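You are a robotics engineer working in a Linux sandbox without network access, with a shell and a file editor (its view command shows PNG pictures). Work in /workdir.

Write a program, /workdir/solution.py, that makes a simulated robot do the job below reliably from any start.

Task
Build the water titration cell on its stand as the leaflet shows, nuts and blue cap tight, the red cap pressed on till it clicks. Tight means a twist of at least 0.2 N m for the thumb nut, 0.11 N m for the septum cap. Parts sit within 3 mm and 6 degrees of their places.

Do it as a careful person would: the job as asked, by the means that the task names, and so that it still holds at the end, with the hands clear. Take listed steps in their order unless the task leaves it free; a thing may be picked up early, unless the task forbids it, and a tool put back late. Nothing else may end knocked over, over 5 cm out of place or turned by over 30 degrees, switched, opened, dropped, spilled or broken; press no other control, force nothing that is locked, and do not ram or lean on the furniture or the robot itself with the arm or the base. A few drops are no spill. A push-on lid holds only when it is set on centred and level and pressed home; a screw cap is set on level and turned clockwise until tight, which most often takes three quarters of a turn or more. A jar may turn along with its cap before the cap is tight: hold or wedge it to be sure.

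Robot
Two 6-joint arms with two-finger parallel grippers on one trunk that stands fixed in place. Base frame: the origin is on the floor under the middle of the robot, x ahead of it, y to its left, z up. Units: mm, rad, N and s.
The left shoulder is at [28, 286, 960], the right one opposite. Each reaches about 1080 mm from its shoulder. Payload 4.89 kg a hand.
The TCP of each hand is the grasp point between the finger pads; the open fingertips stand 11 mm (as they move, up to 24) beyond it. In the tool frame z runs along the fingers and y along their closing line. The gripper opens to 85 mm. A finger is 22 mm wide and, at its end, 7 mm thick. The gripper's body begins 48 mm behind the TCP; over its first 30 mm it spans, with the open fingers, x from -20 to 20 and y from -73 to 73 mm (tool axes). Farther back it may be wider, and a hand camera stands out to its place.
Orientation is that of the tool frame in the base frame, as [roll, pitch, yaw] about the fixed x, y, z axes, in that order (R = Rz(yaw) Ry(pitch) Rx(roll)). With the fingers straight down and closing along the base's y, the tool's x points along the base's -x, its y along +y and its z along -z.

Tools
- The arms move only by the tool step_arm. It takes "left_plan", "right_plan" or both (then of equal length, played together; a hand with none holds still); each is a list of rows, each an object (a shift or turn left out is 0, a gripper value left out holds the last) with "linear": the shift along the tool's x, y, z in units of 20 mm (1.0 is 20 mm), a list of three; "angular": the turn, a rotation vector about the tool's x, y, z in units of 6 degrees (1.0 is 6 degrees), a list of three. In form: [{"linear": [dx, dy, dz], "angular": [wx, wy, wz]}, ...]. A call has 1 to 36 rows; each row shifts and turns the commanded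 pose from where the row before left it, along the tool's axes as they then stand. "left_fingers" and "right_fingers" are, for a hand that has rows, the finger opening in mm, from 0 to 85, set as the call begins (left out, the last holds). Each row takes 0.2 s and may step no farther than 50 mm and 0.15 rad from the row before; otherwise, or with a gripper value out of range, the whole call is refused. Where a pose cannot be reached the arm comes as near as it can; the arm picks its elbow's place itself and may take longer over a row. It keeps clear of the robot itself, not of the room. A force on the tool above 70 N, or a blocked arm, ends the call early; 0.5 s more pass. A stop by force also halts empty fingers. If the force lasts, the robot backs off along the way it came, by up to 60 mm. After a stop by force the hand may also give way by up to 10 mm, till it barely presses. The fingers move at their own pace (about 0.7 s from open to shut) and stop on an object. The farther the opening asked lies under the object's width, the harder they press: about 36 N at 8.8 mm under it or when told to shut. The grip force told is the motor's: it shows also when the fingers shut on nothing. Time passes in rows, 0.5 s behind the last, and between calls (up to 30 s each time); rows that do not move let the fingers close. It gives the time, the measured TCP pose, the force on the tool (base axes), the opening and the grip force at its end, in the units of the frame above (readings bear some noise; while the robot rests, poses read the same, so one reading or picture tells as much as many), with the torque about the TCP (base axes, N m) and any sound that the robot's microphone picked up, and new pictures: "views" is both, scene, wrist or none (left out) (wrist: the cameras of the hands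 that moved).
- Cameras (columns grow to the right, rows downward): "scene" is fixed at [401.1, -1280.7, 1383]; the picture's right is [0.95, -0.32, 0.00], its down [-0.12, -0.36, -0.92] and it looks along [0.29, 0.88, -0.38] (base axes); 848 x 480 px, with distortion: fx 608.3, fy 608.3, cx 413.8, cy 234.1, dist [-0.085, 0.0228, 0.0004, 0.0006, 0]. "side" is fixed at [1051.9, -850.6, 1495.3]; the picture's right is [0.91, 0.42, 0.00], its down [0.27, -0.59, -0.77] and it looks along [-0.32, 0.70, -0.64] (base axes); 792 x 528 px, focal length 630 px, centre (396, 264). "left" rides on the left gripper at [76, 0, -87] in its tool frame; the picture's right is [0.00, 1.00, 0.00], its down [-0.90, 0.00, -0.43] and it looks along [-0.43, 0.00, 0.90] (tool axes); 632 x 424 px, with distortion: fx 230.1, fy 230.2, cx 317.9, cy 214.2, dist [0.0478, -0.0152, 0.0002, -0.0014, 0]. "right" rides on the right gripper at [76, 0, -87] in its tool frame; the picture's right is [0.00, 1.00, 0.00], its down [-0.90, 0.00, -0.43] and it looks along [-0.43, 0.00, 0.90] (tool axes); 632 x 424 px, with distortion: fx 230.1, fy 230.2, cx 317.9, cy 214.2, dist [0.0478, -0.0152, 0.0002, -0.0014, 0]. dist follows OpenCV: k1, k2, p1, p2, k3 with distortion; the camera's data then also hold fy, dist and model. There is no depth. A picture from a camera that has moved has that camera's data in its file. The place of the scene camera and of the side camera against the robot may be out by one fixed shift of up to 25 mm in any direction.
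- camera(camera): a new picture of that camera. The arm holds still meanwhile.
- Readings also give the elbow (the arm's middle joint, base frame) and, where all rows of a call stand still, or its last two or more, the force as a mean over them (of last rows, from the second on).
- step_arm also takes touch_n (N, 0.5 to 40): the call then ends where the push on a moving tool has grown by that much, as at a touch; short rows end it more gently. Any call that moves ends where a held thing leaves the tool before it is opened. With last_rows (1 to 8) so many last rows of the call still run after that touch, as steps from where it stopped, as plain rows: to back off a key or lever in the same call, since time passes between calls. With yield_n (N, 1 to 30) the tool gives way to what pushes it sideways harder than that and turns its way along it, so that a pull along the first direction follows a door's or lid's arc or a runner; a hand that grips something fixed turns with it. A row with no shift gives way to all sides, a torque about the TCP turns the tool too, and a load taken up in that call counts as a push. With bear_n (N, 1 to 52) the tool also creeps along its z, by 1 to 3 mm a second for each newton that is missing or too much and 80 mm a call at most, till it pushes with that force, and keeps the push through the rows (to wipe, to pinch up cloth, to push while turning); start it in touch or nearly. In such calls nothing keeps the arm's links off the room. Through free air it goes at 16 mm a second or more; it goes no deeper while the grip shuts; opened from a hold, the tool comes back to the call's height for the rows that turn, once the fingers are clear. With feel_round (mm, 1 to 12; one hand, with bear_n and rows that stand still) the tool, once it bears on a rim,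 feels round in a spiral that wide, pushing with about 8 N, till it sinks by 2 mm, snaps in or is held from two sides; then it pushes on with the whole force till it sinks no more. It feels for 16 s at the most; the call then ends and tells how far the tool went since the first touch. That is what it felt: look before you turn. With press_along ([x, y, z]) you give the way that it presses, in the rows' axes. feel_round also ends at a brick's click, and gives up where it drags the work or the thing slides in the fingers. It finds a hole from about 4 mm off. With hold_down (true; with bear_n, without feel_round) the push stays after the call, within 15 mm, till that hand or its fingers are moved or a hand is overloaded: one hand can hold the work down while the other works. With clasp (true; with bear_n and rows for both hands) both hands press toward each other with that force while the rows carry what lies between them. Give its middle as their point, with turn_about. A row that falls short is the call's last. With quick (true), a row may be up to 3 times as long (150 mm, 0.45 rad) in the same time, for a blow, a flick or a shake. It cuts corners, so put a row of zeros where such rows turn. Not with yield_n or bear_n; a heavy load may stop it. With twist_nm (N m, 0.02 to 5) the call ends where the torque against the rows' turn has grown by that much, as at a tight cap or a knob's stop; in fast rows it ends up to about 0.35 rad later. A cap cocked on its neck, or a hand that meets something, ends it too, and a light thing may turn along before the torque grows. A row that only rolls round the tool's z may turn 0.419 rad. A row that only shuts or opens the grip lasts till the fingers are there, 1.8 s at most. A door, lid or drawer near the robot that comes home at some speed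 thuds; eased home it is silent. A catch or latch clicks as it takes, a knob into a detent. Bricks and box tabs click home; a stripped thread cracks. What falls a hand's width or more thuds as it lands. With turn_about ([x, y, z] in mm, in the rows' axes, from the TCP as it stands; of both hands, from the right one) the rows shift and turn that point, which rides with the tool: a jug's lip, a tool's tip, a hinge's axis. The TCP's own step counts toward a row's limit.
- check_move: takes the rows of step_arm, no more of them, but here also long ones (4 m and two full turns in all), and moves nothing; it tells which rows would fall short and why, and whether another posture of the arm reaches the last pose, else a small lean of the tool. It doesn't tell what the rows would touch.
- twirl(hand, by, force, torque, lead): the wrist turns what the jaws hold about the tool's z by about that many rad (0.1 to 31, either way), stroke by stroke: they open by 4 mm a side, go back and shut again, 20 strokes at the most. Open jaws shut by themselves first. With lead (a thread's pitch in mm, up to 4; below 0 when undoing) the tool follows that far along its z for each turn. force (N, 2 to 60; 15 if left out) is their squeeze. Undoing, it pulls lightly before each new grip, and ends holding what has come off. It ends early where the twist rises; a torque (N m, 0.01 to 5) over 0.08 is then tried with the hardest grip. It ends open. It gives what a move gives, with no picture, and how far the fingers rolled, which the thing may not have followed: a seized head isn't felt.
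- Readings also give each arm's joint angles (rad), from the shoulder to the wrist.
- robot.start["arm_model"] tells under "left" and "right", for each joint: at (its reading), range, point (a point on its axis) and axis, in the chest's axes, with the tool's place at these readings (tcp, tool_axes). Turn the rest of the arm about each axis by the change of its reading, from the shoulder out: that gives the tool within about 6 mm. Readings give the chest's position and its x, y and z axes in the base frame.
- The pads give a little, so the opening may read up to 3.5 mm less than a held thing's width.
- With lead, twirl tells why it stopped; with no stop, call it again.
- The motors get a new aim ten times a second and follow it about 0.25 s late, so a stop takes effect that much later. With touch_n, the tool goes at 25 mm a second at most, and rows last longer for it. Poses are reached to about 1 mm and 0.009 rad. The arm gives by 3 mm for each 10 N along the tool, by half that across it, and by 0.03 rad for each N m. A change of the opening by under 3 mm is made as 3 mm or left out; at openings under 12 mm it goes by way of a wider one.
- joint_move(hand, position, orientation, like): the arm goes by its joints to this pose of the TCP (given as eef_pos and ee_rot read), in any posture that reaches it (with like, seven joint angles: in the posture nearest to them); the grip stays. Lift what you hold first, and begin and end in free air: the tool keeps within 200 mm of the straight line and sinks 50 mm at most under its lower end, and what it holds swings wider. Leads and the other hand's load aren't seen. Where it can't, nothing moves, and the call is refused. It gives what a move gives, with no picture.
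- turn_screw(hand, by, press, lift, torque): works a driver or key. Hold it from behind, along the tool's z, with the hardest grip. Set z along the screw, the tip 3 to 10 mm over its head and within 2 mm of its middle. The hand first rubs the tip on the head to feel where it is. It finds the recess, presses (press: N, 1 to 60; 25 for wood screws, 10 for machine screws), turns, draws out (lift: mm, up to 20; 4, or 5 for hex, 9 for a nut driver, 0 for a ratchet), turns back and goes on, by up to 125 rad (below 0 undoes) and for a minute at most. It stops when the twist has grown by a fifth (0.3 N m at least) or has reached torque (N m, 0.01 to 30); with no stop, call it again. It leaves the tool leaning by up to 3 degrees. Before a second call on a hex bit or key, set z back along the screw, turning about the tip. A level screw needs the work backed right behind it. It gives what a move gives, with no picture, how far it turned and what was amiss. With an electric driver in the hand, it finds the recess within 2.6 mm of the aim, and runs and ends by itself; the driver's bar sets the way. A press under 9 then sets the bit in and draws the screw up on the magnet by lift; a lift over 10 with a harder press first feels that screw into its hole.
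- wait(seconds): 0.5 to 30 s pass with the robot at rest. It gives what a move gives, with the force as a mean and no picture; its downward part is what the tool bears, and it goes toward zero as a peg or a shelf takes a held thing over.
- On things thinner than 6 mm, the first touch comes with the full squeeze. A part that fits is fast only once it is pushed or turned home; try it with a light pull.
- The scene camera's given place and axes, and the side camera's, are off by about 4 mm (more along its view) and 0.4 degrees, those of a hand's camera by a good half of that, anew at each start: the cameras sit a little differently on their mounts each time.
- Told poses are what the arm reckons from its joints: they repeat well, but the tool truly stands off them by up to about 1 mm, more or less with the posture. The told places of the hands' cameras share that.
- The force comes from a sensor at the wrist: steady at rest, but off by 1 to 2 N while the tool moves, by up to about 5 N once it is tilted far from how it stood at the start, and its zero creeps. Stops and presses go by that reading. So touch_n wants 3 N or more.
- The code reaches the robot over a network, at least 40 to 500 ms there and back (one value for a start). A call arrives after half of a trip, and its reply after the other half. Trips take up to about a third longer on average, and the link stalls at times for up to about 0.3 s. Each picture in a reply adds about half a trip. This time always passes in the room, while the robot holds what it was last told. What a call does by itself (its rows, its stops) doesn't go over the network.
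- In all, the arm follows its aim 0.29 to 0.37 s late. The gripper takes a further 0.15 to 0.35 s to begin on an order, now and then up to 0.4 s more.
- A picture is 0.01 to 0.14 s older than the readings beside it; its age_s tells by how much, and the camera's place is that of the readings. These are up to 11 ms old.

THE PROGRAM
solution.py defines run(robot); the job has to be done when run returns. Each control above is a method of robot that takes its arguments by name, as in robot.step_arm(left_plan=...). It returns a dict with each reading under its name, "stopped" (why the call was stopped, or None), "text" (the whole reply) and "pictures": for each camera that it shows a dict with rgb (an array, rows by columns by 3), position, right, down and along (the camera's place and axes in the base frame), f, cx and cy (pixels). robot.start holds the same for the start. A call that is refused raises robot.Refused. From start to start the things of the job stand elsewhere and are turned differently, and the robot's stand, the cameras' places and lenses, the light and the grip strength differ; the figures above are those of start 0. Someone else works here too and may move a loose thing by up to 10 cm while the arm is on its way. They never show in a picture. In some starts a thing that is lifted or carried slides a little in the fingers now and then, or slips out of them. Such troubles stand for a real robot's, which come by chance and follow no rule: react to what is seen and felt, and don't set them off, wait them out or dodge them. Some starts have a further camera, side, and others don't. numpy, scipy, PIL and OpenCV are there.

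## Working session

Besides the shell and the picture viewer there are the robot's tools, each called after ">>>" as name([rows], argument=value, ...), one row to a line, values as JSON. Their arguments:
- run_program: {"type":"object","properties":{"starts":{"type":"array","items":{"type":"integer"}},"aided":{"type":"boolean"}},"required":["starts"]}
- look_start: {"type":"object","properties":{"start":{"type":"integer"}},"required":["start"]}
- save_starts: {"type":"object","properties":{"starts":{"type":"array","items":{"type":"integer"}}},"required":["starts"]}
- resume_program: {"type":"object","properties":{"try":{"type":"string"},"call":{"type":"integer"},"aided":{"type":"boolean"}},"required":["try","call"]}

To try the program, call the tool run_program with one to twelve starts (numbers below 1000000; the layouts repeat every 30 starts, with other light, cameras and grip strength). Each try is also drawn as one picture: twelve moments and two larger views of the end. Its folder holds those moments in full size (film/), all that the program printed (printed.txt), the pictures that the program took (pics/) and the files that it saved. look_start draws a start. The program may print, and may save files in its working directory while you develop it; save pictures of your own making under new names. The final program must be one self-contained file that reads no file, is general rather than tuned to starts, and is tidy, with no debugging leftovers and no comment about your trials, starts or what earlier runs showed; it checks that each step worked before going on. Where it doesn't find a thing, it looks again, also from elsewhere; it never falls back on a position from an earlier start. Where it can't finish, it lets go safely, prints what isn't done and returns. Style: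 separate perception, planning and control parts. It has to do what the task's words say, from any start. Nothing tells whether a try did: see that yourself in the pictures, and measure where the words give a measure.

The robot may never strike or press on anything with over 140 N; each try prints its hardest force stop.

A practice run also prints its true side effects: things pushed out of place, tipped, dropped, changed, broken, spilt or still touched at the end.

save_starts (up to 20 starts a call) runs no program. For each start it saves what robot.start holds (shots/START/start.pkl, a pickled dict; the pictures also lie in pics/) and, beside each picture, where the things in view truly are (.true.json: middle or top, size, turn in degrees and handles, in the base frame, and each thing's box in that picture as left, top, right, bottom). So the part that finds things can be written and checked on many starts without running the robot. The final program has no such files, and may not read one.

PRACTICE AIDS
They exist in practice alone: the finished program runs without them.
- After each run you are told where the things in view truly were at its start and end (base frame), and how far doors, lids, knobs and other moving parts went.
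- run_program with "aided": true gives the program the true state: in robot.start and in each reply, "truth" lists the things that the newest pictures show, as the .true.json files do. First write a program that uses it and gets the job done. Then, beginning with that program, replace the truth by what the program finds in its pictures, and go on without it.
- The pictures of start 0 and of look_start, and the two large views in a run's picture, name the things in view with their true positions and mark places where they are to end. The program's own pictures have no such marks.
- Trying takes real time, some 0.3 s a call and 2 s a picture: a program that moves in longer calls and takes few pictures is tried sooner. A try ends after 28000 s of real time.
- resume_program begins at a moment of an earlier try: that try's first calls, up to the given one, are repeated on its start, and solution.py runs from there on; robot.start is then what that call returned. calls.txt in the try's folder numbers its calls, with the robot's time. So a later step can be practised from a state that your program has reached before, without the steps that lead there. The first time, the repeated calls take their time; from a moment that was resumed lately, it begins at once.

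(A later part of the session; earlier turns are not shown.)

```bash
cd /workdir/w; cat src/35_grasp.py
```

```text
# A way to take a part from one pose to another. `hold` is the tool's pose in the part's frame, `width` the part's
# width between the pads and `opening` that of the jaws on the way down to it.
Transfer = collections.namedtuple('Transfer', 'cost hand hold source target width opening')
SPIN_STEP = 15 * DEG
LAYING_AIR = 6  # a part that is laid down may be let go this far above the bench


def spins(kind, T):
    """The poses that put a part in the same place as T does, and whose y axis is level."""
    if not is_round(kind):
        return [T]
    if is_slanted(T):
        y = unit(np.cross(UP, T[:3, 2]))
        return [pose(T[:3, 3], np.column_stack([np.cross(side * y, T[:3, 2]), side * y, T[:3, 2]])) for side in (1, -1)]
    return [T @ pose(axes=rot_z(a)) for a in np.arange(0, 2 * np.pi - 0.01, SPIN_STEP)]


def best_hold(grip, tilt, floors, seated):
    """The tool's pose on a part at this tilt from its axis, and the length of the contact.

    The fingertips stay above each floor (a normal and a level in the part's frame) and, if the part is to be
    seated, above the gripped stretch's lower end.
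    """
    axes = leaning(0, tilt)
    x, z = np.meshgrid(np.arange(-grip.aside, grip.aside + 0.1, 1), np.arange(grip.low - 12, grip.high + 12, 0.5))
    tips = np.column_stack([x.ravel(), 0 * x.ravel(), z.ravel()])
    edge = tips[:, None] + np.linspace(-11, 11, 12)[:, None] * axes[:, 0]
    allowed = np.ones(len(tips), bool)
    for normal, level in floors:
        allowed &= (edge @ normal).min(1) >= level + 1.3
    if seated:
        allowed &= ((edge[..., 2] >= grip.low) | (np.abs(edge[..., 0]) > grip.ledge + 1)).all(1)
    line = (np.outer(np.arange(grip.low + 0.25, grip.high, 0.5), UP) - tips[:, None]) @ axes
    inset = np.minimum(np.minimum(11 - np.abs(line[..., 0]), -line[..., 2]), 26 + line[..., 2])
    contact = 0.5 * ramp(inset, 0, 2.5).sum(1) * allowed
    merit = np.minimum(contact, 22) + 0.02 * np.clip(inset, 0, 8).sum(1) * allowed - 0.02 * np.abs(tips[:, 0])
    merit -= 0.01 * np.abs(tips[:, 2] - (grip.low + grip.high) / 2)
    k = merit.argmax()
    return pose(tips[k] - finger_tip(grip.width) * axes[:, 2], axes), contact[k]


def holds(kind, grip, source, target, seated):
    """The holds across a part that suit it at both ends of a transfer, each with its cost and width."""
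    leans = [np.arctan2(-T[2, 0], T[2, 2]) for T in (source, target)]
    angles = leans[1] + np.radians([0, 8, -8, 15, -15, 22, -22, 30, -30, 38, -38, 45, -45, 52, -52])
    cloud, inward = SHAPES[kind].cloud, unit(source[:3, 2] * (-1, -1, 0)) @ source[:3, :3]
    against_wall = kind in RODS and is_slanted(source) and source[2, 2] > 0.5
    for angle, clear in itertools.product(angles, (0, 3.5) if grip.low < 4 or against_wall else (0,)):
        tilts = [abs(np.angle(np.exp(1j * (angle - lean)))) / DEG for lean in leans]
        if max(tilts) > (31 if seated and kind not in CANNOT_STAND else 56):
            continue
        gaps = [(source[2, :3], clear), (target[2, :3], -LAYING_AIR * (is_lying(target) and not seated))]
        gaps += [(inward, 3 + clear)] if against_wall else []
        floors = [(normal, (cloud @ normal).min() + gap) for normal, gap in gaps]
        hold, contact = best_hold(grip, angle, floors, seated and kind != 'stirrer')
        eye = apply(hold, CAMERA[:3, 3])
        head_hides_tip = seated and kind in RODS and abs(eye[0]) < 0.12 * eye[2]
        if contact < 1.8 or head_hides_tip:
            continue
        cost = (tilts[0] + (3 if seated else 1) * tilts[1]) / 30 + 6 / contact + 0.1 * clear
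        if kind == 'cover':
            for yaw in (45, 135, 225, 315):
                yield cost, pose((*grip.at, 0), rot_z(yaw * DEG)) @ hold, grip.width
        else:
            for side in (1, -1)[:1 + (grip.at[1] > 0)]:
                yield cost, shifted(hold, (0, side * grip.at[1], 0)), grip.width


def end_holds(kind, source):
    """The holds on the two ends of a lying part."""
    shape = SHAPES[kind]
    width = np.ptp(shape.cloud @ source[:3, :3].T @ unit(source[:3, 2] * (1, 1, 0)))
    for tilt, aside in itertools.product((0, 15, -15, 30, -30, 45, -45), (0, 7, -7)) if width < 72 else ():
        axes = leaning(np.arctan2(source[1, 1], source[0, 1]), tilt * DEG)
        tip = apply(source, shape.middle + (0, aside, 0))
        tip[2] = BENCH + 1 + 11 * np.sin(abs(tilt) * DEG)
        x, _, z = (apply(source, shape.middle) - tip) @ axes
        if min(11 - abs(x), -z) > 1.5:
            hold = inverse(source) @ pose(tip - finger_tip(width) * axes[:, 2], axes)
            yield 2 + abs(tilt) / 15 + abs(aside) / 7, hold, width


def all_holds(kind, source, target, seated):
    """A lying part that is only moved to another spot may also be held in a spare way."""
    yield from holds(kind, GRIPS[kind], source, target, seated)
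    if not seated and is_lying(source) and source[2, 0] * target[2, 0] > 0.5:
        yield from end_holds(kind, source)
        if kind in SPARE_GRIPS:
            yield from holds(kind, SPARE_GRIPS[kind], source, target, seated)


class Site:
    """One end of a transfer: the poses that the part may have there, and what is around it.

    `supports` are the things that the fingertips come close to by design; `rise` is the straight way up from there,
    and `spare` the reach that should be left there for corrections.
    """

    def __init__(self, poses, obstacles, supports, rise, sweep=0, spare=8):
        self.poses, self.room, self.supports = poses, Room(obstacles), Room(supports)
        self.rise, self.sweep, self.spare = rise, sweep, spare

    def cost(self, hand, T, opening):
        """What it costs to have the tool at T; infinite if it cannot get there."""
        q = joints(hand, T)
        if q is None or joints(hand, shifted(T, UP * self.rise)) is None or lowest(T, opening) < 0.6:
            return np.inf
        if apply(T, hand_corners(opening)[10:])[..., 2].min() < BENCH + 8 or self.room.arm_gap(hand, T) < 12:
            return np.inf
        gap = 12.0
        for lift in (0, 12, 30, 55):
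            raised = shifted(T, UP * lift)
            gap = min(gap, self.room.hand_gap(raised, opening, gap))
            if gap < 1.5 or self.supports.hand_gap(raised, opening, 2.0) < 0.3:
                return np.inf
        return 8 / gap + 0.25 * abs(q[5]) + max(0, self.spare - spare_reach(hand, shifted(T, UP * self.rise))) / 4

    def best(self, hand, hold, opening):
        """The cheapest of the part's poses for this hold. A part to be screwed needs room for a stroke."""
        costs = np.array([self.cost(hand, T @ hold, opening) for T in self.poses])
        costs = np.max([np.roll(costs, k) for k in range(self.sweep + 1)], axis=0)
        return costs.min(), self.poses[costs.argmin()]


def plan_transfer(kind, source, target, hand_costs, seated):
    """The cheapest way to take a part from one site to the other, or None."""
    def postures_at(site):
        groups = {}
        for T in site.poses:
            groups.setdefault(round(np.arctan2(-T[2, 0], T[2, 2]) / (np.pi / 2)) % 4, []).append(T)
        for poses in groups.values():
            part = copy.copy(site)
            part.poses = poses
            yield part

    options = [(cost + hand_cost + (5 - margin) / 2, hand, hold, a, b, width, width + 2 * margin)
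               for a in postures_at(source) for b in postures_at(target)
               for cost, hold, width in all_holds(kind, a.poses[0], b.poses[0], seated)
               for hand, hand_cost in hand_costs.items() for margin in (5, 2.5)]
    best = Transfer(np.inf, *[None] * 6)
    for cost, hand, hold, a, b, width, opening in sorted(options, key=lambda option: option[0]):
        if cost + 1.4 >= best.cost:
            break
        there, start = a.best(hand, hold, opening)
        if cost + there + 0.7 < best.cost:
            here, end = b.best(hand, hold, width + 6)
            if cost + there + here < best.cost:
                best = Transfer(cost + there + here, hand, hold, start, end, width, opening)
    return best if best.hand else None


def other_hand(hand):
    return HANDS[1 - HANDS.index(hand)]


def pick_site(scene, part):
    supports = scene.supports(part)
    return Site(spins(part.kind, part.pose), scene.clouds(part, *supports), [thing.cloud for thing in supports],
                45 if supports else 12, spare=20 if part.kind in RODS else 8)


def hover_height(step):
    """How far above its place a part is held for aiming."""
    return 60 if step.kind == 'stirrer' else step.entry + (14 if step.kind in RODS else 25)


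def sighting(part, step, place):
    """The tool's pose in which its camera sees a held rod's tip reach to just short of the middle of the bore."""
    radius, mouth = part.shape.pieces[0].outer, apply(place, UP * step.entry)
    rod = shifted(place, UP * hover_height(step))
    tool, tip = rod @ inverse(part.in_hand), apply(rod, UP * radius)
    sight = unit(tip - apply(tool, CAMERA[:3, 3]))
    landing = tip + sight * (mouth - tip)[2] / sight[2]
    return shifted(tool, mouth + unit(sight * (1, 1, 0)) * (1.5 - radius / sight[2]) - landing)


def nearest_spin(kind, place, T):
    """The pose that puts a part in its place with the least turn from T."""
    if kind == 'stirrer' and place[:3, 2] @ T[:3, 2] < 0:
        place = turned(place, rot_z(np.pi), apply(place, SHAPES[kind].middle))
    if not is_round(kind):
        return place
    rest = place[:3, :3].T @ T[:3, :3]
    return place @ pose(axes=rot_z(np.arctan2(rest[1, 0] - rest[0, 1], rest[0, 0] + rest[1, 1])))


def seat_site(scene, step):
    """The site of a step's place."""
    place = shifted(scene.place_of(step), UP * step.drop)
    poses = spins(step.kind, place)
    if step.kind == 'stirrer':
        poses += spins(step.kind, turned(place, rot_z(np.pi), apply(place, SHAPES['stirrer'].middle)))
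    supports = [part for part in scene.parts if part.fitted and part.kind in ('cover', step.host)]
    return Site(poses, scene.clouds(scene.part_for(step), *supports), [part.cloud for part in supports],
                hover_height(step), 6 if step.twist else 0, 28 if step.kind in RODS else 14)


def free_spots(scene, part, count=6):
    """Spots on the bench that have room around them and are easy to reach, the best first."""
    grid = apply(scene.stand.pose, [(x, y, 0) for x in range(-480, 481, 30) for y in range(-180, 121, 30)])
    points = np.vstack([cloud[::4] for cloud in scene.clouds(part)])
    room = (cdist(grid[:, :2], points[:, :2]) - 0.5 * np.minimum(points[:, 2] - BENCH, 120)).min(1)
    reach = np.min([np.abs(np.linalg.norm((grid - shoulder(hand))[:, :2], axis=1) - 700) for hand in HANDS], 0)
    merit = np.minimum(room, 110) - 0.15 * reach - 0.07 * np.linalg.norm(grid - part.middle, axis=1)
    spots = []
    for spot in grid[np.argsort(-merit)]:
        if len(spots) < count and all(np.linalg.norm(spot - other) > 70 for other in spots):
            spots.append(spot * (1, 1, 0))
    return spots


def plan_fitting(scene, step, hand_costs):
    """A way to take a step's part straight to its place, or None."""
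    return plan_transfer(step.kind, pick_site(scene, scene.part_for(step)), seat_site(scene, step), hand_costs, True)


def gets_boxed_in(scene, part, step, hand_costs):
    """Whether the growing cell will leave little or no room for taking the part of a later step."""
    later = scene.before(step)
    transfer = plan_fitting(later, step, hand_costs)
    if transfer is None:
        return True
    grasp = transfer.hand, transfer.source @ transfer.hold, transfer.opening
    return pick_site(later, later.part_for(step)).cost(*grasp) > pick_site(scene, part).cost(*grasp) + 1.3


def plan_staging(scene, part, step, hand_costs):
    """A way to stand a step's part on a free spot or else to lay it there, so that it can be taken on; or None."""
    kind, source, clouds, spots = part.kind, pick_site(scene, part), scene.clouds(part), free_spots(scene, part)

    def site(axes, spot):
        return Site(spins(kind, shifted(on_bench(part.shape, axes), spot)), clouds, [], 30)

    def take_on(source, spot):
        if kind in CANNOT_STAND:
            return plan_transfer(kind, source, seat_site(scene, step), hand_costs, True)
        return plan_transfer(kind, source, site(np.eye(3), spot), hand_costs, False)

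    for spot in spots if kind not in CANNOT_STAND else ():
        transfer = take_on(source, spot)
        if transfer:
            return transfer
    tilt = np.arccos(part.pose[2, 2]) if is_lying(part.pose) and not part.perched else np.pi / 2
    for yaw, spot, hand in itertools.product((180, 135, 225), spots, HANDS):
        axes = rot_z(bearing(hand, spot) + yaw * DEG) @ rot_y(tilt)
        transfer = plan_transfer(kind, source, site(axes, spot + UP * LAYING_AIR), hand_costs, False)
        if transfer and take_on(site(axes, spot), spot):
            return transfer
    if part.pose[2, 2] < -0.7 and np.linalg.norm((spots[0] - part.middle)[:2]) > 40:
        return plan_transfer(kind, source, site(rot_x(np.pi), spots[0]), hand_costs, False)
    return None


def plan_dragging(scene, part):
    """How to drag or roll a low part away from what it lies against: the hand, the pose in which its shut fingertips
    rest on the part, and their way from there. None if there is no room for that.
    """
    room, cloud = Room(scene.clouds(part, *scene.supports(part))), part.cloud
    if np.ptp(cloud[:, 2]) > 30 or is_in_holder(part.kind, part.pose):
        return None
    top = cloud[cloud[:, 2] > cloud[:, 2].max() - 1.5].mean(0) * (1, 1, 0) + UP * cloud[:, 2].max()
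    ways = sorted(circle(8) @ rot_z(np.arctan2(part.pose[1, 2], part.pose[0, 2])).T,
                  key=lambda way: -sum(np.sqrt(room.gap_of_points(cloud + by * way, 0, 60)) for by in (8, 20, 35)))
    site = Site([], scene.clouds(part), [], 30)
    leans = [(0, 0), (0, 15), (0, -15), (30, 0), (45, 0)]
    for way, (lean, tilt), ahead, yaw, hand in itertools.product(ways[:3], leans, (-4, 0, 4), (0, 180, 90, 270), HANDS):
        axes = leaning(np.arctan2(way[1], way[0]) + yaw * DEG, lean * DEG) @ rot_x(tilt * DEG)
        T = pose(top + ahead * way - axes @ lowest_tip(axes), axes)
        if all(site.cost(hand, shifted(T, by * way), 0) < np.inf for by in (0, 18, 35)):
            return hand, T, 35 * way
    return None


# The stirrer is nudged with the drain tube's tip, which has this much room round the middle of the cell's floor.
# It touches the stirrer at a fixed distance from the stirrer's core, a stretch of its axis to both sides of its middle.
TIP_ROOM, TIP_DISTANCE, CORE = 21.3, 7, 8


def plan_borrowing(scene, step, hand_costs):
    """A way to hold a step's rod so that its tip reaches all over the cell's floor, or None."""
    rod = scene.part_for(step)
    clouds = [cloud + shift for cloud in scene.clouds(rod) for shift in TIP_ROOM * circle(6)]
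    site = Site(spins(rod.kind, pose(scene['stirrer'].middle - 1.5 * UP))[::2], clouds, [], 95, spare=28)
    return plan_transfer(rod.kind, pick_site(scene, rod), site, hand_costs, True)


def plan_shelving(scene, step, hand_costs):
    """A way to stand a step's rod in the holder, or None."""
    rod = scene.part_for(step)
    site = Site(spins(rod.kind, scene.holder.pose @ pose(IN_HOLDER[rod.kind])), scene.clouds(rod), [], 45, spare=20)
    return plan_transfer(rod.kind, pick_site(scene, rod), site, hand_costs, False)


def tip_at(rod, point):
    """The tool's pose in which a borrowed rod stands upright with its tip at a point."""
    return pose(point, rod.taken.target[:3, :3]) @ inverse(rod.in_hand)


def stirrer_offsets(T, place):
    """How far the stirrer at T is from its place, along itself and across, and the turn that it needs."""
    middle, axes = SHAPES['stirrer'].middle, np.column_stack([T[:3, 2], np.cross(UP, T[:3, 2])])
    x, y = place[:3, 2] @ axes
    return *(apply(T, middle) - apply(place, middle)) @ axes, np.arctan2(y * np.sign(x), abs(x))


def is_centred(T, place, within=1.4):
    along, across, skew = stirrer_offsets(T, place)
    return np.hypot(along, across) < within and abs(skew) < 1.6 * within * DEG


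def plan_flank_push(along, across, skew):
    """How far beside its middle the stirrer is pushed on a flank, and how far it is to go across.

    For each mm of both, it turns by a 200th of a radian.
    """
    inward, to_straighten = -np.copysign(1, across), 200 / CORE * abs(skew)
    if abs(along) >= 5 and abs(across) < 10:  # with no room between one end and the wall, the other is swung round
        return -np.copysign(CORE, along), -inward * min(9, 13 - abs(across))
    if abs(along) > 3:
        return 0, -across
    if abs(across) > 10:
        return 0, inward * (abs(across) - min(7, to_straighten))
    shift = -across if to_straighten < abs(across) + 0.8 else inward * min(10, (abs(across) + to_straighten) / 2)
    return np.clip(200 * skew / shift, -CORE, CORE), shift


def plan_nudge(T, place):
    """The next push on the stirrer at T: where the tip begins and ends, at the height of the stirrer's axis."""
    along, across, skew = stirrer_offsets(T, place)
    middle, centre = (apply(P, SHAPES['stirrer'].middle) for P in (T, place))
    last = abs(across) < 0.8 and abs(skew) < 2.2 * DEG
    if abs(along) < 5 and (last or abs(along) > 3 and abs(across) < 4):
        way, travel = -np.sign(along) * T[:3, 2], abs(along)
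        touch = middle - (CORE + TIP_DISTANCE) * way
    else:
        lever, shift = plan_flank_push(along, across, skew)
        way, travel = np.sign(shift) * np.cross(UP, T[:3, 2]), abs(shift) * (1 + lever ** 2 / 400)
        touch = middle + lever * T[:3, 2] - TIP_DISTANCE * way
    out = touch - 3 * way - centre
    return centre + out * min(1, TIP_ROOM / np.linalg.norm(out)), touch + travel * way


def gap_to_stirrer(T, tip):
    """The level way from the tip to where it would touch the stirrer at T."""
    way = (apply(T, SHAPES['stirrer'].middle) - tip) * (1, 1, 0)
    way -= T[:3, 2] * np.clip(way @ T[:3, 2], -CORE, CORE)
    return way - TIP_DISTANCE * unit(way)
```

```bash
cd /workdir/w; sed -n 1,330p src/55_build.py
```

```text
class Handler(Bench):
    """Picks parts up and sets them down."""

    def hand_costs(self):
        return {hand: 0.7 * (hand != self.busy) + 3 * self.setbacks[hand] for hand in HANDS}

    def inspect(self, arm, part, expected):
        """Checks from close by that a part is where it was thought to be, and notes just where."""
        view, others = arm.look(), self.scene.others(part)
        seen, otherwise = find_closely(part, expected, view, others)
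        log('   seen', part.kind, (seen[:3, 3] - expected[:3, 3]) @ arm.pose[:3, :3], round(likeness(part.shape, seen, [view], others), 2))
        moved = np.linalg.norm(apply(seen, part.shape.middle) - apply(expected, part.shape.middle))
        part.sure = likeness(part.shape, seen, [view], others) > 0.27 and (otherwise or moved < 5)
        if not part.sure:
            part.misses.append(part.middle)
            raise Trouble(f'the {part.kind} is not where it was')
        if otherwise:
            part.pose = seen
            raise Trouble(f'the {part.kind} is turned another way than it seemed')
        part.pose = min(spins(part.kind, seen), key=lambda T: angle_between(T[:3, 1], seen[:3, 1]))

    def grip(self, part, transfer):
        """Looks at a part from just above, comes down on it and shuts the jaws. Returns the arm."""
        arm, grasp = self.use(transfer.hand), transfer.source @ transfer.hold
        rise = max(45, part.cloud[:, 2].max() - BENCH + 22 - lowest(grasp, transfer.opening))
        self.travel(arm, within_reach(arm.hand, shifted(grasp, UP * rise)), transfer.opening)
        self.inspect(arm, part, transfer.source)
        grasp, part.sure = part.pose @ transfer.hold, False
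        arm.settle(shifted(grasp, UP * (arm.pose[2, 3] - grasp[2, 3])), 0.8)
        if arm.lower(grasp[2, 3] + 4):
            raise Trouble(f'the fingers met something above the {part.kind}')
        arm.settle(shifted(grasp, UP * 4), 0.8)
        to_bench = lowest(grasp, transfer.width) < 3 and is_lying(part.pose) and part.shape.radius < 8
        if arm.lower(grasp[2, 3] - 6 * to_bench, 1.5, 3):
            if arm.pose[2, 3] > grasp[2, 3] + 2.5:
                raise Trouble(f'the fingers met something beside the {part.kind}')
            arm.line(shifted(arm.aim, UP * 0.6), 1)
        arm.jaws(0)
        part.in_hand, part.taken = inverse(arm.pose) @ part.pose, transfer._replace(source=part.pose)
        part.in_hand[1, 3] = inverse(transfer.hold)[1, 3]
        self.check_grip(arm, part)
        part.misses.clear()
        return arm

    def pick(self, part, transfer):
        rise = 45 if self.scene.supports(part) else 15
        arm = self.grip(part, transfer)
        arm.rise(rise)
        self.check_grip(arm, part)
        return arm

    @staticmethod
    def holds(arm, part):
        return abs(arm.opening - part.taken.width) < 3.5

    def check_grip(self, arm, part):
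        part.pose = arm.pose @ part.in_hand
        if not self.holds(arm, part):
            raise Trouble(f'the {part.kind} is not in the jaws')

    @staticmethod
    def let_go(arm, part, rise=45):
        opening = part.taken.width + 6
        part.pose, part.in_hand, part.taken, part.perched = arm.pose @ part.in_hand, None, None, False
        arm.jaws(opening)
        arm.rise(rise)

    def set_down(self, arm, part, target, rise=25):
        goal = target @ inverse(part.in_hand)
        self.travel(arm, shifted(goal, UP * rise), part=part)
        self.check_grip(arm, part)
        if part.kind in RODS and is_in_holder(part.kind, target):
            self.tap_for_hole(arm, goal)
        arm.lower(goal[2, 3] - LAYING_AIR - 6, 2.5, 3)
        self.let_go(arm, part)
        part.pose, part.sure = target, not is_lying(target)

    @staticmethod
    def tap_for_hole(arm, goal):
        """Taps round with a held rod, which may have swung between the pads, till it enters its hole in the holder."""
        across, shifts = goal[:3, 1], itertools.product(np.arange(-10, 11, 2.5), (0, 2, -2))
        for x, y in sorted(shifts, key=lambda shift: abs(shift[0]) + 3 * abs(shift[1])):
            arm.settle(shifted(goal, x * np.cross(UP, across) + y * across + UP * (arm.pose - goal)[2, 3]))
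            log('   TAP', x, y)
            if not arm.lower(goal[2, 3] + 14, 2.5, 3):
                return
            arm.rise(5)
        raise Trouble('the hole in the holder cannot be found')

    def drag(self, part, hand, start, way):
        """Drags or rolls a part aside under the shut fingertips."""
        arm = self.use(hand)
        self.travel(arm, within_reach(hand, shifted(start, UP * 45)), 40)
        self.inspect(arm, part, part.pose)
        arm.jaws(0)
        arm.settle(shifted(start, UP * 8), 0.8)
        zero, part.sure = arm.force, False
        arm.lower(start[2, 3] - 3, 1.5, 3)
        arm.push(3, zero, start[2, 3] - 3)
        arm.line(shifted(arm.aim, way), 3)
        arm.rise(45)

    def stage(self, part, step):
        """Moves a part so that it comes nearer to being held as its step needs. Returns whether there was a way."""
        transfer = plan_staging(self.scene, part, step, self.hand_costs())
        if transfer:
            log('STAGE', part.kind, transfer.hand, round(transfer.cost, 1), transfer.target[:3, 3], transfer.source[2, 2].round(1), transfer.target[2, 2].round(1), [round(angle_between(-(T @ transfer.hold)[:3, 2], UP) / DEG) for T in transfer[3:5]], transfer.width)
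            self.set_down(self.pick(part, transfer), part, transfer.target)
            return True
        dragging = plan_dragging(self.scene, part)
        if dragging:
            log('STAGE drag', part.kind, dragging[0], dragging[2])
            self.drag(part, *dragging)
        return bool(dragging)

    def plan(self, part, step, planner=plan_fitting):
        """A way to take a part to its place, after turning or moving it on the bench if need be."""
        for _ in range(4):
            if not part.sure:
                self.find(part)
            transfer = planner(self.scene, step, self.hand_costs())
            if transfer:
                log('PLAN', step.kind, transfer.hand, round(transfer.cost, 1), 'tilt', [round(angle_between(-(T @ transfer.hold)[:3, 2], UP) / DEG) for T in transfer[3:5]], 'hold', transfer.hold[:3, 3], transfer.opening)
                return transfer
            if not self.stage(part, step):
                break
        part.sure = False
        raise Trouble(f'there is no way to grip the {part.kind}')

    def put_back(self):
        """Puts back what the working hand still holds, and lifts the hand clear."""
        arm = self.arms[self.busy]
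        arm.play([], still=4)
        for part in [part for part in self.scene.parts if part.taken]:
            if self.holds(arm, part):
                part.pose = arm.pose @ part.in_hand
                self.set_down(arm, part, part.taken.source, 45)
                return
            part.pose = shifted(part.taken.source, (arm.pose - part.taken.source)[:3, 3] * (0.8, 0.8, 0))
            part.in_hand, part.taken, part.sure = None, None, False
        arm.jaws(arm.opening + 4)
        arm.rise(45)

    def persist(self, action, *arguments):
        """Does something, and begins it anew after each trouble."""
        self.setbacks.clear()
        for left in range(TRIES, -1, -1):
            try:
                return action(*arguments)
            except Trouble as trouble:
                log('TROUBLE', trouble)
                self.clear_hand()
                if not left:
                    raise
                print(f'Trying again, as {trouble}.')

    def clear_hand(self):
        """Empties and lifts the working hand. A part that cannot be put back is lowered onto whatever is under it."""
        try:
            self.put_back()
        except Trouble:
            log('TROUBLE in recovering')
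            arm = self.arms[self.busy]
            for part in [part for part in self.scene.parts if part.taken]:
                if self.holds(arm, part):
                    arm.lower(BENCH)
                self.let_go(arm, part)
                part.sure = False


class Nudger(Handler):
    """The stirrer rolls as it lands, out of the fingers' reach. It is nudged to its place with the drain tube."""

    stirrer_centred = False

    def borrow(self, rod):
        """Takes a rod from the holder, after standing it there if it has fallen, and holds it over the cell."""
        step = STEP_OF[rod.kind]
        if not rod.sure:
            self.find(rod)
        if rod.perched or not self.scene.supports(rod):
            transfer = self.plan(rod, step, plan_shelving)
            self.set_down(self.pick(rod, transfer), rod, transfer.target, 40)
        transfer = plan_borrowing(self.scene, step, self.hand_costs())
        if transfer is None:
            raise Trouble(f'there is no way to reach into the cell with the {rod.kind}')
        log('PLAN borrow', transfer.hand, round(transfer.cost, 1), 'tilt', [round(angle_between(-(T @ transfer.hold)[:3, 2], UP) / DEG) for T in transfer[3:5]])
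        arm = self.pick(rod, transfer)
        off = find_hole(self.scene, rod, arm.look())
        log('   HOLE', off @ arm.pose[:3, :3])
        rod.pose, rod.taken = shifted(rod.pose, off), rod.taken._replace(source=shifted(rod.taken.source, off))
        rod.in_hand = inverse(arm.pose) @ rod.pose
        self.travel(arm, tip_at(rod, self.scene['stirrer'].middle + UP * 90), part=rod)
        self.check_grip(arm, rod)
        return arm

    @staticmethod
    def nudge(arm, rod, start, end):
        """Lowers a held rod's tip at `start`, pushes it to `end` and lifts it. Returns where it got to.

        By the wall the tip may land on top of the stirrer; it then rolls the stirrer, and None is returned.
        """
        above = tip_at(rod, start + UP * 12)
        arm.settle(above)
        on_top = arm.lower(above[2, 3] - 13.5, 2.5, 3) and arm.pose[2, 3] > above[2, 3] - 9
        if arm.pose[2, 3] > above[2, 3] - 12.5: log('   touched at', round(arm.pose[2, 3] - above[2, 3] + 16.5, 1))  # dev
        down = shifted(arm.aim, -0.9 * UP * on_top)
        arm.play([down] * int(on_top) + between(down, shifted(down, end - start), 1.5, 1), still=1, touch_n=6)
        reached, back = (arm.pose @ rod.in_hand)[:3, 3], shifted(arm.aim, 2 * unit(start - end) * (not on_top))
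        arm.play([back, shifted(back, UP * 6), shifted(back, UP * 14)])
        return None if on_top else reached

    def nudge_home(self, arm, rod, stirrer):
        """Looks and pushes in turn. Where the stirrer comes to lie tells how far off the tip is."""
        reached, off = None, np.zeros(3)
        aside = tip_at(rod, stirrer.middle + UP * 26 - 14 * unit(arm.aim[:3, 0] * (1, 1, 0)))
        if arm.lower(aside[2, 3]):
            raise Trouble(f'the {rod.kind} met something in the cell')
        for _ in range(24):
            arm.line(aside, 8, still=2)
            view = arm.look()
            self.check_grip(arm, rod)
            place = find_place(self.scene, STEP_OF['stirrer'], view)
            T = find_stirrer(place, view)
            log_bar(self, T, place, None if reached is None else reached + off, view)
            if is_centred(T, place):
                return
            if reached is not None:
                off = np.clip(off + gap_to_stirrer(T, reached + off) / 2, -2.5, 2.5)
            reached = self.nudge(arm, rod, *(plan_nudge(T, place) - off))
        raise Trouble('the stirrer does not get to its place')

    def centre_stirrer(self):
        stirrer, rod = self.scene['stirrer'], self.scene['drain']
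        arm = self.borrow(rod)
        try:
            self.nudge_home(arm, rod, stirrer)
        finally:
            arm.rise(max(0, tip_at(rod, stirrer.middle + UP * 93)[2, 3] - arm.aim[2, 3]))
        self.check_grip(arm, rod)
        self.set_down(arm, rod, rod.taken.source, 40)
        self.stirrer_centred = True


class Builder(Nudger):
    """Fits the parts one by one."""

    def prepare(self, step):
        """Moves a step's part early if the growing cell would be in the way of taking it."""
        later = self.scene.before(step)
        part = self.scene.parts[later.parts.index(later.part_for(step))]
        for moves_left in (3, 2, 1, 0):
            if part.pose is not None and not part.sure:
                self.find(part)
            needed = moves_left and part.sure and gets_boxed_in(self.scene, part, step, self.hand_costs())
            if not needed or not self.stage(part, step):
                return

    def aim(self, arm, part, step):
        """Measures the held part and its place in one picture. Returns the place."""
        view = arm.look()
        self.check_grip(arm, part)
        place = find_place(self.scene, step, view)
        if part.kind in RODS:
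            part.pose, place = find_tip_and_bore(part.shape, part.pose, place, step, view)
            log_truth(part.shape, part.pose, arm.pose[:3, :3] * (1, 1, -1))
        elif part.kind != 'stirrer':
            part.pose = find_in_hand(part.shape, part.pose, view)
        part.in_hand = inverse(arm.pose) @ part.pose
        return nearest_spin(part.kind, place, part.pose)

    def aim_rod(self, arm, part, step, place):
        """Holds a rod's tip in front of its bore and measures both, till the tip shows where it was expected."""
        for _ in range(5):
            arm.settle(sighting(part, step, place), 1.2)
            expected = part.in_hand
            place = self.aim(arm, part, step)
            if apart(part.pose, arm.pose @ expected) < 2.5:
                return place
        raise Trouble(f'the tip of the {part.kind} cannot be seen')

    @staticmethod
    def descend(arm, part, step, place):
        """Brings the held part over a place and lowers it till it touches. Returns the TCP's height at that place."""
        goal = shifted(place, UP * step.drop) @ inverse(part.in_hand)
        home = goal[2, 3]
        arm.settle(shifted(goal, UP * (arm.pose[2, 3] - home)), 1.0)
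        if not arm.lower(home + step.entry + 4):
            arm.settle(shifted(goal, UP * (step.entry + 4)))
            arm.lower(home - 4 * (part.kind != 'stirrer'), 2.5)
        log('   LEFT', step.kind, round(arm.pose[2, 3] - home, 1), 'of', step.entry)
        return home

    def enter(self, arm, part, step):
        """Lowers the held part into its seat, feeling round if it catches. Returns its place."""
        for width in (3, 4, 5):
            place = self.aim(arm, part, step)
            home = self.descend(arm, part, step, place)
            if arm.pose[2, 3] - home > (2.5 if step.push else step.short) and not step.drop:
                arm.feel_round(width, 14 if step.push else 8)
                log('   LEFT after feeling', round(arm.pose[2, 3] - home, 1))
            self.check_grip(arm, part)
            log('   AIM', step.kind, arm.hand, 'yaw', round(heading(arm.pose) / DEG), 'vision', (place - self.scene.place_of(step))[:2, 3], 'final', (part.pose - self.scene.place_of(step))[:2, 3])
            if arm.pose[2, 3] - home < step.short:
                return place
            arm.rise(home + hover_height(step) - arm.pose[2, 3])
        raise Trouble(f'the {part.kind} does not go in')

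    def enter_rod(self, arm, part, step):
        """Like `enter`. A rod would swing between the pads if it were pushed before it is well inside its bore."""
        place = part.taken.target
        for x, y in ((0, 0), (0, 0), (0, 1.3), (0, -1.3), (1.6, 0), (-1.6, 0)):
            place, across = self.aim_rod(arm, part, step, place), arm.pose[:3, 1]
            home = self.descend(arm, part, step, shifted(place, x * np.cross(UP, across) + y * across))
            if 2.5 < arm.pose[2, 3] - home < 25:
                arm.feel_round(3, 14)
                log('   LEFT after feeling', round(arm.pose[2, 3] - home, 1))
            self.check_grip(arm, part)
            left = arm.pose[2, 3] - home
            if left < step.short:
                return place
            if left > step.entry - 6:  # its tip stands on the rim, which tells how far it sticks out
                part.in_hand = inverse(arm.pose) @ shifted(part.pose, UP * (step.entry - left))
            arm.rise(hover_height(step) - left)
        raise Trouble(f'the {part.kind} does not go in')

    def screw(self, arm, part, step, place):
        """Turns the held part clockwise, a quarter turn at a time, till it is tight. Ends with the jaws open.
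```

View /workdir/runs/055_start690/pics/281_right.png

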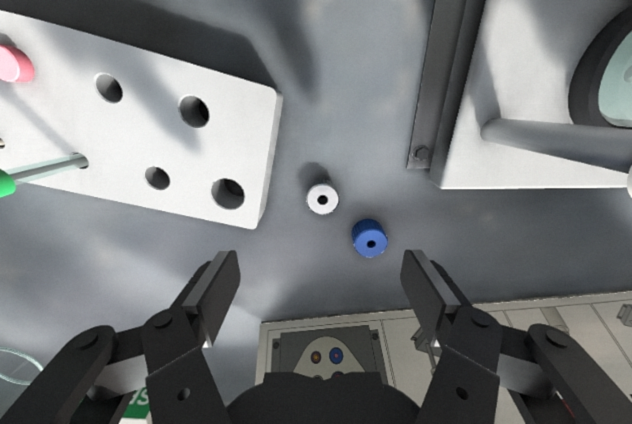

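```bash
cd /workdir/w; sed -n 330,520p src/55_build.py; cat build.sh; cat exp11.py; cat sum.sh
```

```text
        """Turns the held part clockwise, a quarter turn at a time, till it is tight. Ends with the jaws open.

        Once the part resists, the strokes go in small steps. Its twist is the torque that goes when the jaws open.
        """
        start, axis = arm.pose, apply(arm.pose, part.in_hand[:3, 3])
        home, gently = (place @ inverse(part.in_hand))[2, 3], False

        def way(count):
            return [turned(start, rot_z(-a), axis) for a in np.linspace(0, np.pi / 2, count)]

        for _ in range(int(4 * step.short / step.pitch) + 8):
            stopped = None
            if gently:
                arm.wring(way(31)[1:], axis, step.twist)
            else:
                rows = [shifted(T, -UP * 1.5 * (start[2, 3] > home + 2)) for T in way(12)]
                stopped = arm.play(rows[:1] * 4 + rows, fingers=0, twist_nm=0.5 * step.twist)
            held, force, twist = self.holds(arm, part), arm.force, arm.torque_about(axis)
            arm.jaws(part.taken.width + 7)
            force, twist = force - arm.force, twist - arm.torque_about(axis)
            log('  stroke', _, gently, 'left', round(arm.pose[2, 3] - home, 1), 'twist', round(twist, 2), force, bool(stopped))
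            pushed_aside = np.linalg.norm(force[:2]) > 11
            if gently and held and not pushed_aside and twist > 0.8 * step.twist:
                return
            gently = twist > 0.3 * step.twist or pushed_aside or bool(stopped)
            shift = np.r_[0.5 * arm.give(force)[:2] * (not gently), max(-step.pitch / 4, home - start[2, 3])]
            start, axis = shifted(start, shift), axis + shift
            done = (heading(start) - heading(arm.aim) + 0.5) % (2 * np.pi) - 0.5
            arm.play(way(12)[:max(1, int(done / (np.pi / 22)))][::-1], still=2)
            arm.aim = arm.pose
            if not held:
                raise Trouble(f'the {part.kind} is not in the jaws')
            if gently:
                arm.settle(start, 1.0)
        raise Trouble(f'the {part.kind} does not get tight')

    def press(self, arm, part, place, force):
        """Feels for the part's top with the fingertips, and presses on it till it is home or harder does not help."""
        opening, axes = 6 * (part.kind == 'generator'), arm.aim[:3, :3]
        goal = pose(apply(place, UP * part.shape.height) - axes @ lowest_tip(axes), axes)
        arm.jaws(opening)
        arm.settle(shifted(goal, UP * (arm.pose[2, 3] - goal[2, 3])), 1.0)
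        zero = arm.force
        arm.lower(goal[2, 3] - 5, 2.5)
        log('   TOP', part.kind, round(arm.pose[2, 3] - goal[2, 3], 1))
        if force:
            arm.push(force, zero, goal[2, 3] - 4)
            log('   TOP pressed', round(arm.pose[2, 3] - goal[2, 3], 1), arm.force - zero, arm.clicked)
            if arm.pose[2, 3] - goal[2, 3] > 1.2 or part.kind == 'red cap' and not arm.clicked:
                arm.push(HARDEST_PUSH, zero, goal[2, 3] - 4)
                log('   TOP harder', round(arm.pose[2, 3] - goal[2, 3], 1), arm.force - zero, arm.clicked)
        height = arm.pose[2, 3] - goal[2, 3]
        arm.ease(zero)
        arm.rise(30)
        part.pose = shifted(place, UP * height)
        if abs(height) > 3 or part.kind == 'red cap' and not arm.clicked:
            raise Trouble(f'the {part.kind} is not home')

    def check_by_sight(self, arm, part, place):
        """Looks at a part that was let go. The stirrer shows faintly in the glass, so it is looked for outside too."""
        arm.jaws(50)
        view = arm.look()
        part.pose, match = find_at(self.scene, part, place, view)
        off = part.middle - apply(place, part.shape.middle)
        log('   SIGHT', part.kind, off, round(match, 2), round(angle_between(part.pose[:3, 2], place[:3, 2]) / DEG))
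        if part.kind == 'stirrer':
            self.stirrer_centred = is_centred(part.pose, find_place(self.scene, STEP_OF['stirrer'], view), 1.2)
            astray = match < 0.1 and self.scene.locate(part, [view], around(place[:3, 3], 200), 0.5)
        else:
            astray = match < 0.07 or np.linalg.norm(off) > 4.5 or off[2] > 1.5
        if astray:
            raise Trouble(f'the {part.kind} is not in its place')

    def fit(self, step):
        part = self.scene.part_for(step)
        transfer = self.plan(part, step)
        if step.twist and apart(transfer.source, transfer.target) < 3 and self.scene.supports(part):
            arm = self.grip(part, transfer)
            place = shifted(part.pose, UP * (transfer.target - part.pose)[2, 3])
        else:
            arm = self.pick(part, transfer)
            self.travel(arm, shifted(transfer.target @ inverse(part.in_hand), UP * hover_height(step)), part=part)
            self.check_grip(arm, part)
            arm.clicked = False
            place = (self.enter_rod if part.kind in RODS else self.enter)(arm, part, step)
        try:
            if step.twist:
                self.screw(arm, part, step, place)
        finally:
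            self.let_go(arm, part, 70 if part.kind == 'stirrer' else 45)
            part.sure = True
        if step.push or step.twist:
            self.press(arm, part, place, step.push)
        else:
            self.check_by_sight(arm, part, place)
        part.pose, part.fitted = nearest_spin(part.kind, self.scene.place_of(step), place), True
        checkpoint(self, f'done{sum(part.fitted for part in self.scene.parts) - 1}')

    def build(self):
        if restore(self): return resume(self)  # dev
        self.persist(self.survey)
        checkpoint(self, 'survey')
        for step in STEPS:
            with contextlib.suppress(Trouble):
                self.persist(self.prepare, step)
        for step in STEPS:
            self.persist(self.fit, step)
            if step.kind == 'stirrer' and not self.stirrer_centred:
                with contextlib.suppress(Trouble):
                    self.persist(self.centre_stirrer)
            if step.kind == STOP_AFTER: return  # dev


def run(robot):
    job = Builder(robot)
    for action in (job.build, job.withdraw):
        try:
            action()
        except Trouble as trouble:
            print(f'Stopped: {trouble}.')
    missing = ['centring the stirrer'] * (not job.stirrer_centred)
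    missing += [step.kind for step in STEPS[job.scene.fitted_count():]]
    print('Not done: ' + ', '.join(missing) + '.' if missing else 'The cell is built.')
#!/bin/bash
# usage: build.sh experiment.py [run tag] -> solution.py with dev hooks (and the state of a checkpoint)
cd /workdir; cat w/src/*.py w/dev.py w/lib7.py "w/$1" > solution.py
if [ -n "$2" ]; then L=$(grep -F "'tag': '$3'" runs/$2/state.txt | tail -1); echo "STATE = $L" >> solution.py; echo "$L" | cut -c1-50; fi
python3 -m py_compile solution.py
_run = run
def run(robot): _run(Counted(robot))
#!/bin/bash
# one-line summary per start of a run
for d in /workdir/runs/$1_start*; do echo "== ${d##*start}: $(tail -1 $d/printed.txt | cut -c1-100) | $(grep -c '^== checkpoint done' $d/log.txt) done | $(grep -E '^TROUBLE|^STAGE|no low' $d/log.txt | sed -E 's/^(STAGE [a-z ]+) [-0-9[].*/\1/; s/^TROUBLE /!/; s/the //g; s/; commanded.*//' | cut -c1-70 | tr '\n' ';' | cut -c1-${2:-600})"; done
```

```bash
cd /workdir/w; sed -n '/^class Thing/,$p' src/25_find.py; ls -t *.py | head -20
```

```text
class Thing:
    def __init__(self, kind, T=None):
        self.kind, self.shape, self.pose = kind, SHAPES[kind], T
        self.sure, self.fitted, self.perched = False, False, False
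        self.in_hand, self.taken = None, None  # while it is held: its pose in the tool frame, and the transfer
        self.misses = []  # where the hand came for it in vain since it was last held

    @property
    def middle(self):
        return apply(self.pose, self.shape.middle)

    @property
    def cloud(self):
        return apply(self.pose, self.shape.cloud)


class Scene:
    """Where everything is thought to be. The parts are listed in the order in which they are told apart."""

    WORK_AREA = ((-570, -243), (570, 270))
    BACK_ROW = Slab.box(-650, 650, 295, 420, 0, 260).surface(20)

    def __init__(self):
        self.stand, self.leaflet, self.holder = Thing('stand'), Thing('leaflet'), Thing('holder')
        self.parts = [Thing(kind) for kind in (
            'cover', 'cell', 'seal ring', 'generator', 'blue cap', 'red cap', 'indicator', 'drain', 'septum',
            'stopper', 'drying tube', 'nut', 'nut', 'bush', 'stirrer')]

    def __getitem__(self, kind):
        return next(part for part in self.parts if part.kind == kind)

    def part_for(self, step):
        return next(part for part in self.parts if part.kind == step.kind and not part.fitted)

    def fitted_count(self):
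        return sum(part.fitted for part in self.parts)

    def place_of(self, step):
        return self.stand.pose @ step.place

    def supports(self, part):
        """The things that hold a part above the bench."""
        if part.cloud[:, 2].min() < BENCH + 2:
            return []
        return [thing for thing in self.things(part) if cdist(thing.cloud, part.cloud).min() < 5]

    def before(self, step):
        """The scene as it will be when this step is due."""
        scene = copy.copy(self)
        scene.parts = [copy.copy(part) for part in self.parts]
        for earlier in itertools.takewhile(lambda other: other is not step, STEPS[self.fitted_count():]):
            part = scene.part_for(earlier)
            part.pose, part.fitted = self.place_of(earlier), True
        return scene

    def things(self, *but):
        return [thing for thing in (self.stand, self.leaflet, self.holder, *self.parts)
                if thing.pose is not None and thing not in but]

    def others(self, *but):
        return [(thing.shape, thing.pose) for thing in self.things(*but)]

    def clouds(self, *but):
        return [thing.cloud for thing in self.things(*but)] + [apply(self.stand.pose, self.BACK_ROW)]

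    def candidates(self, thing, views, area=None, fallen=False, hints=()):
        """What looks like a thing in the views: likeness and pose, the best first."""
        area = area or (self.stand.pose, *self.WORK_AREA)
        found = search(thing.kind, views, area, self.others(thing), fallen, hints)
        log('   locate', thing.kind, [(round(float(m), 2), apply(T, thing.shape.middle).round(), T[2, 2].round(1)) for m, T in found[:2]])
        return found

    def locate(self, thing, views, area=None, least=0.3):
        """Searches the views for a thing, and notes its pose if it is there."""
        found = self.candidates(thing, views, area)
        if found and found[0][0] > least:
            self.note(thing, found[0][1])
            return True
        return False

    def note(self, thing, T):
        thing.pose, thing.sure = T, True
        thing.perched = bool(self.supports(thing)) and not is_in_holder(thing.kind, T)

    def review(self, views):
        """Searches anew for the loose things that these views do not show where they were."""
        for thing in self.things(self.stand, self.leaflet):
            near = nearest_views(views, thing.middle)
            if len(near) > 1 and not thing.fitted and likeness(thing.shape, thing.pose, near, self.others(thing)) < 0.1:
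                thing.sure = self.locate(thing, views, around(thing.middle, 140), 0.4)


def around(point, reach):
    """A square area of the bench."""
    return pose(point), (-reach, -reach), (reach, reach)
clean_055.py
t71.py
judge.py
clean_053.py
exp22.py
t70.py
t69.py
t68.py
exp21.py
t66.py
t67.py
exp20.py
dev.py
t65.py
t64.py
t63.py
t62.py
t61.py
exp19.py
t60.py
```

```bash
cd /workdir/w; cat dev.py | head -150; cat exp22.py; sed -n 1,60p t71.py
```

```text
import pickle, time, base64, zlib
np.set_printoptions(precision=2, suppress=True, linewidth=200, legacy='1.25' if np.__version__ >= '2' else False)
LOG = open('log.txt', 'w')
SHOT = [0]
CALLS = [0]
STATE = None
T0 = time.process_time()
def log(*a): print(*a, file=LOG, flush=True)
class Counted:
    def __init__(self, robot):
        self._r = robot; self.start = robot.start; self.Refused = robot.Refused
        if STATE is not None:
            self.start = dict(robot.start); self.start['pictures'] = {h: robot.camera(camera=h)['pictures'][h] for h in HANDS}
    def __getattr__(self, name):
        def call(**kw):
            r = getattr(self._r, name)(**kw); CALLS[0] += 1
            if 'truth' in r: Counted.truth = r['truth']
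            return r
        return call
def trace(arm, options):
    r = arm.reply; extra = [l for l in r['text'].split('\n') if l and not l.startswith(('left', 'right', 'chest', 'time_s', 'stopped', 'pictures'))]
    opt = {k.split('_')[-1] if 'fingers' in k else k: np.round(v, 2).tolist() for k, v in options.items()}
    log(f"   #{CALLS[0]} {r['time_s']:.0f}s {arm.hand[0]}", arm.pose[:3, 3].round(1), 'off', (arm.pose[:3, 3] - arm.aim[:3, 3]).round(1), 'F', arm.force.round(1), 'T', arm.torque, 'w', arm.opening, r[arm.hand + '_grip_force'], opt or '', (r['stopped'] or '').split(';')[0].replace('the force on the tool changed by as much as was asked', 'touch')[:160], extra or '')
def keep(arm, picture):
    SHOT[0] += 1
    p = dict(picture); p['png'] = cv2.imencode('.png', p.pop('rgb'))[1]
    with open('views.pkl', 'ab') as f: pickle.dump(dict(n=SHOT[0], hand=arm.hand, picture=p, tool=arm.pose, opening=arm.opening, mount=arm.camera.mount.copy(), neutral=arm.camera.neutral, time=arm.reply['time_s'], things=[(t.kind, t.pose, t.fitted, t.in_hand) for t in JOB[0].scene.things()]), f)
    log('   shot', SHOT[0])
JOB = [None]
def checkpoint(job, tag):
    sc = job.scene
    st = dict(tag=tag, call=CALLS[0], things=[{k: v for k, v in t.__dict__.items() if k != 'shape'} for t in (sc.stand, sc.leaflet, sc.holder, *sc.parts)], busy=job.busy,
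              arms={h: (a.aim, a.camera.mount, a.camera.neutral, a.pads is not None) for h, a in job.arms.items()})
    def plain(x):
        if isinstance(x, np.ndarray): return {'nd': x.tolist()}
        if isinstance(x, dict): return {k: plain(v) for k, v in x.items()}
        if isinstance(x, (list, tuple)): return [plain(v) for v in x]
        return x.item() if isinstance(x, np.generic) else x
    with open('state.txt', 'a') as f: f.write(repr(plain(st)) + '\n')
    log('== checkpoint', tag, 'call', CALLS[0], f'cpu {time.process_time() - T0:.0f}')
def restore(job):
    JOB[0] = job
    if STATE is None: return False
    def rich(x):
        if isinstance(x, dict): return np.array(x['nd']) if 'nd' in x else {k: rich(v) for k, v in x.items()}
        return [rich(v) for v in x] if isinstance(x, list) else x
    st = rich(STATE); sc = job.scene; CALLS[0] = st['call']; job.busy = st['busy']
    for t, d in zip((sc.stand, sc.leaflet, sc.holder, *sc.parts), st['things']): t.__dict__.update(d)
    for h, (aim, mount, neutral, pads) in st['arms'].items():
        a = job.arms[h]; a.aim, a.camera.mount, a.camera.neutral = aim, mount, neutral
        if pads: a.pads = (pad_shape(85), np.eye(4), [], np.zeros(6))
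    return True

TRUE_NAMES = {'cell': 'titration cell', 'stirrer': 'cell stirrer', 'seal ring': 'seal ring', 'cover': 'cell cover', 'septum': 'septum', 'bush': 'electrode bush', 'stopper': 'bored stopper', 'indicator': 'indicator electrode', 'drain': 'drain tube', 'generator': 'generator electrode', 'drying tube': 'drying tube', 'nut': 'thumb nut', 'blue cap': 'septum cap', 'red cap': 'drying tube cap'}
def log_truth(shape, T, axes=np.eye(3)):
    kind = next(k for k, s in SHAPES.items() if s is shape); m = apply(T, shape.middle)
    ts = [t for t in getattr(Counted, 'truth', []) if t.get('name') == TRUE_NAMES[kind]]
    if ts:
        t = min(ts, key=lambda t: np.linalg.norm(np.array(t['centre']) - m))
        log('   TRUE', kind, ((np.array(t['centre']) - m) @ axes).round(1), 'tilt', t.get('tilt'))
def resume(job):
    for step in STEPS * (not job.scene['cell'].fitted):
        job.persist(job.prepare, step)
    if job.scene.fitted_count() == 3:
        with contextlib.suppress(Trouble): job.persist(job.centre_stirrer)
        if STOP_AFTER == 'stirrer': return
    for step in STEPS[job.scene.fitted_count():]:
        job.persist(job.fit, step)
        if step.kind == 'stirrer' and not job.stirrer_centred:
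            with contextlib.suppress(Trouble): job.persist(job.centre_stirrer)
        if step.kind == STOP_AFTER: return
STOP_AFTER = None
def truth_of(name):
    return next((t for t in getattr(Counted, 'truth', []) if t['name'] == name), None)
def log_bar(job, T, place, tip, view):
    a, b, s = stirrer_offsets(T, place); sh = SHAPES['stirrer']; t = truth_of('cell stirrer'); rod = job.scene['drain']; d = truth_of('drain tube'); cell = truth_of('titration cell')
    c = apply(T, sh.middle); g = apply(place, sh.middle); R = view.tool[:3, :3]
    extra = ()
    if t:
        tc = np.array(t['centre'], float); grid = g[:2]; c[2] = tc[2]
        extra = ('| true', (tc[:2] - grid).round(1), round((t['yaw'] - np.arctan2(place[1, 2], place[0, 2]) / DEG + 90) % 180 - 90, 1), 'err', ((c - tc) @ R)[:2].round(1), round((np.arctan2(T[1, 2], T[0, 2]) / DEG - t['yaw'] + 90) % 180 - 90, 1), 'cell', cell and (np.array(cell['centre'][:2]) - grid).round(1), 'rod', d and ((np.array(d['centre']) - rod.middle) @ R).round(1))
        with open('bar.txt', 'a') as f: print(SHOT[0], *t['centre'], t['yaw'], file=f)
    log('BAR', f'a {a:.1f} b {b:.1f} skew {s / DEG:.1f} m {likeness(sh, T, [view], job.scene.others(job.scene["stirrer"])):.2f}', 'gap', None if tip is None else (gap_to_stirrer(T, tip) @ R)[:2].round(1), *extra)

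STOP_AFTER = 'cell'
_run = run
def run(robot): _run(Counted(robot))
from off import *
S = {d['n']: d for d in shots('054_start669')}
sc = state('054_start669', 'survey'); b = sc['bush']; b.pose = None
wide = [view_of(S[n]) for n in (11, 12, 13)]; close = [view_of(S[n]) for n in (14, 15, 16)]
f = sc.candidates(b, wide, around(np.array([632, 146, 750.]), 200), True); T = f[0][1]; p = apply(T, b.shape.middle)
sc.candidates(b, wide + close, around(p, 30 + b.shape.extent), True)
sc.candidates(b, wide + close, around(p, 30 + b.shape.extent), True, [T])
sheet([draw(v, [(b.shape, T)], 6, (p, 40)) for v in close], 3, 'a.png')
```

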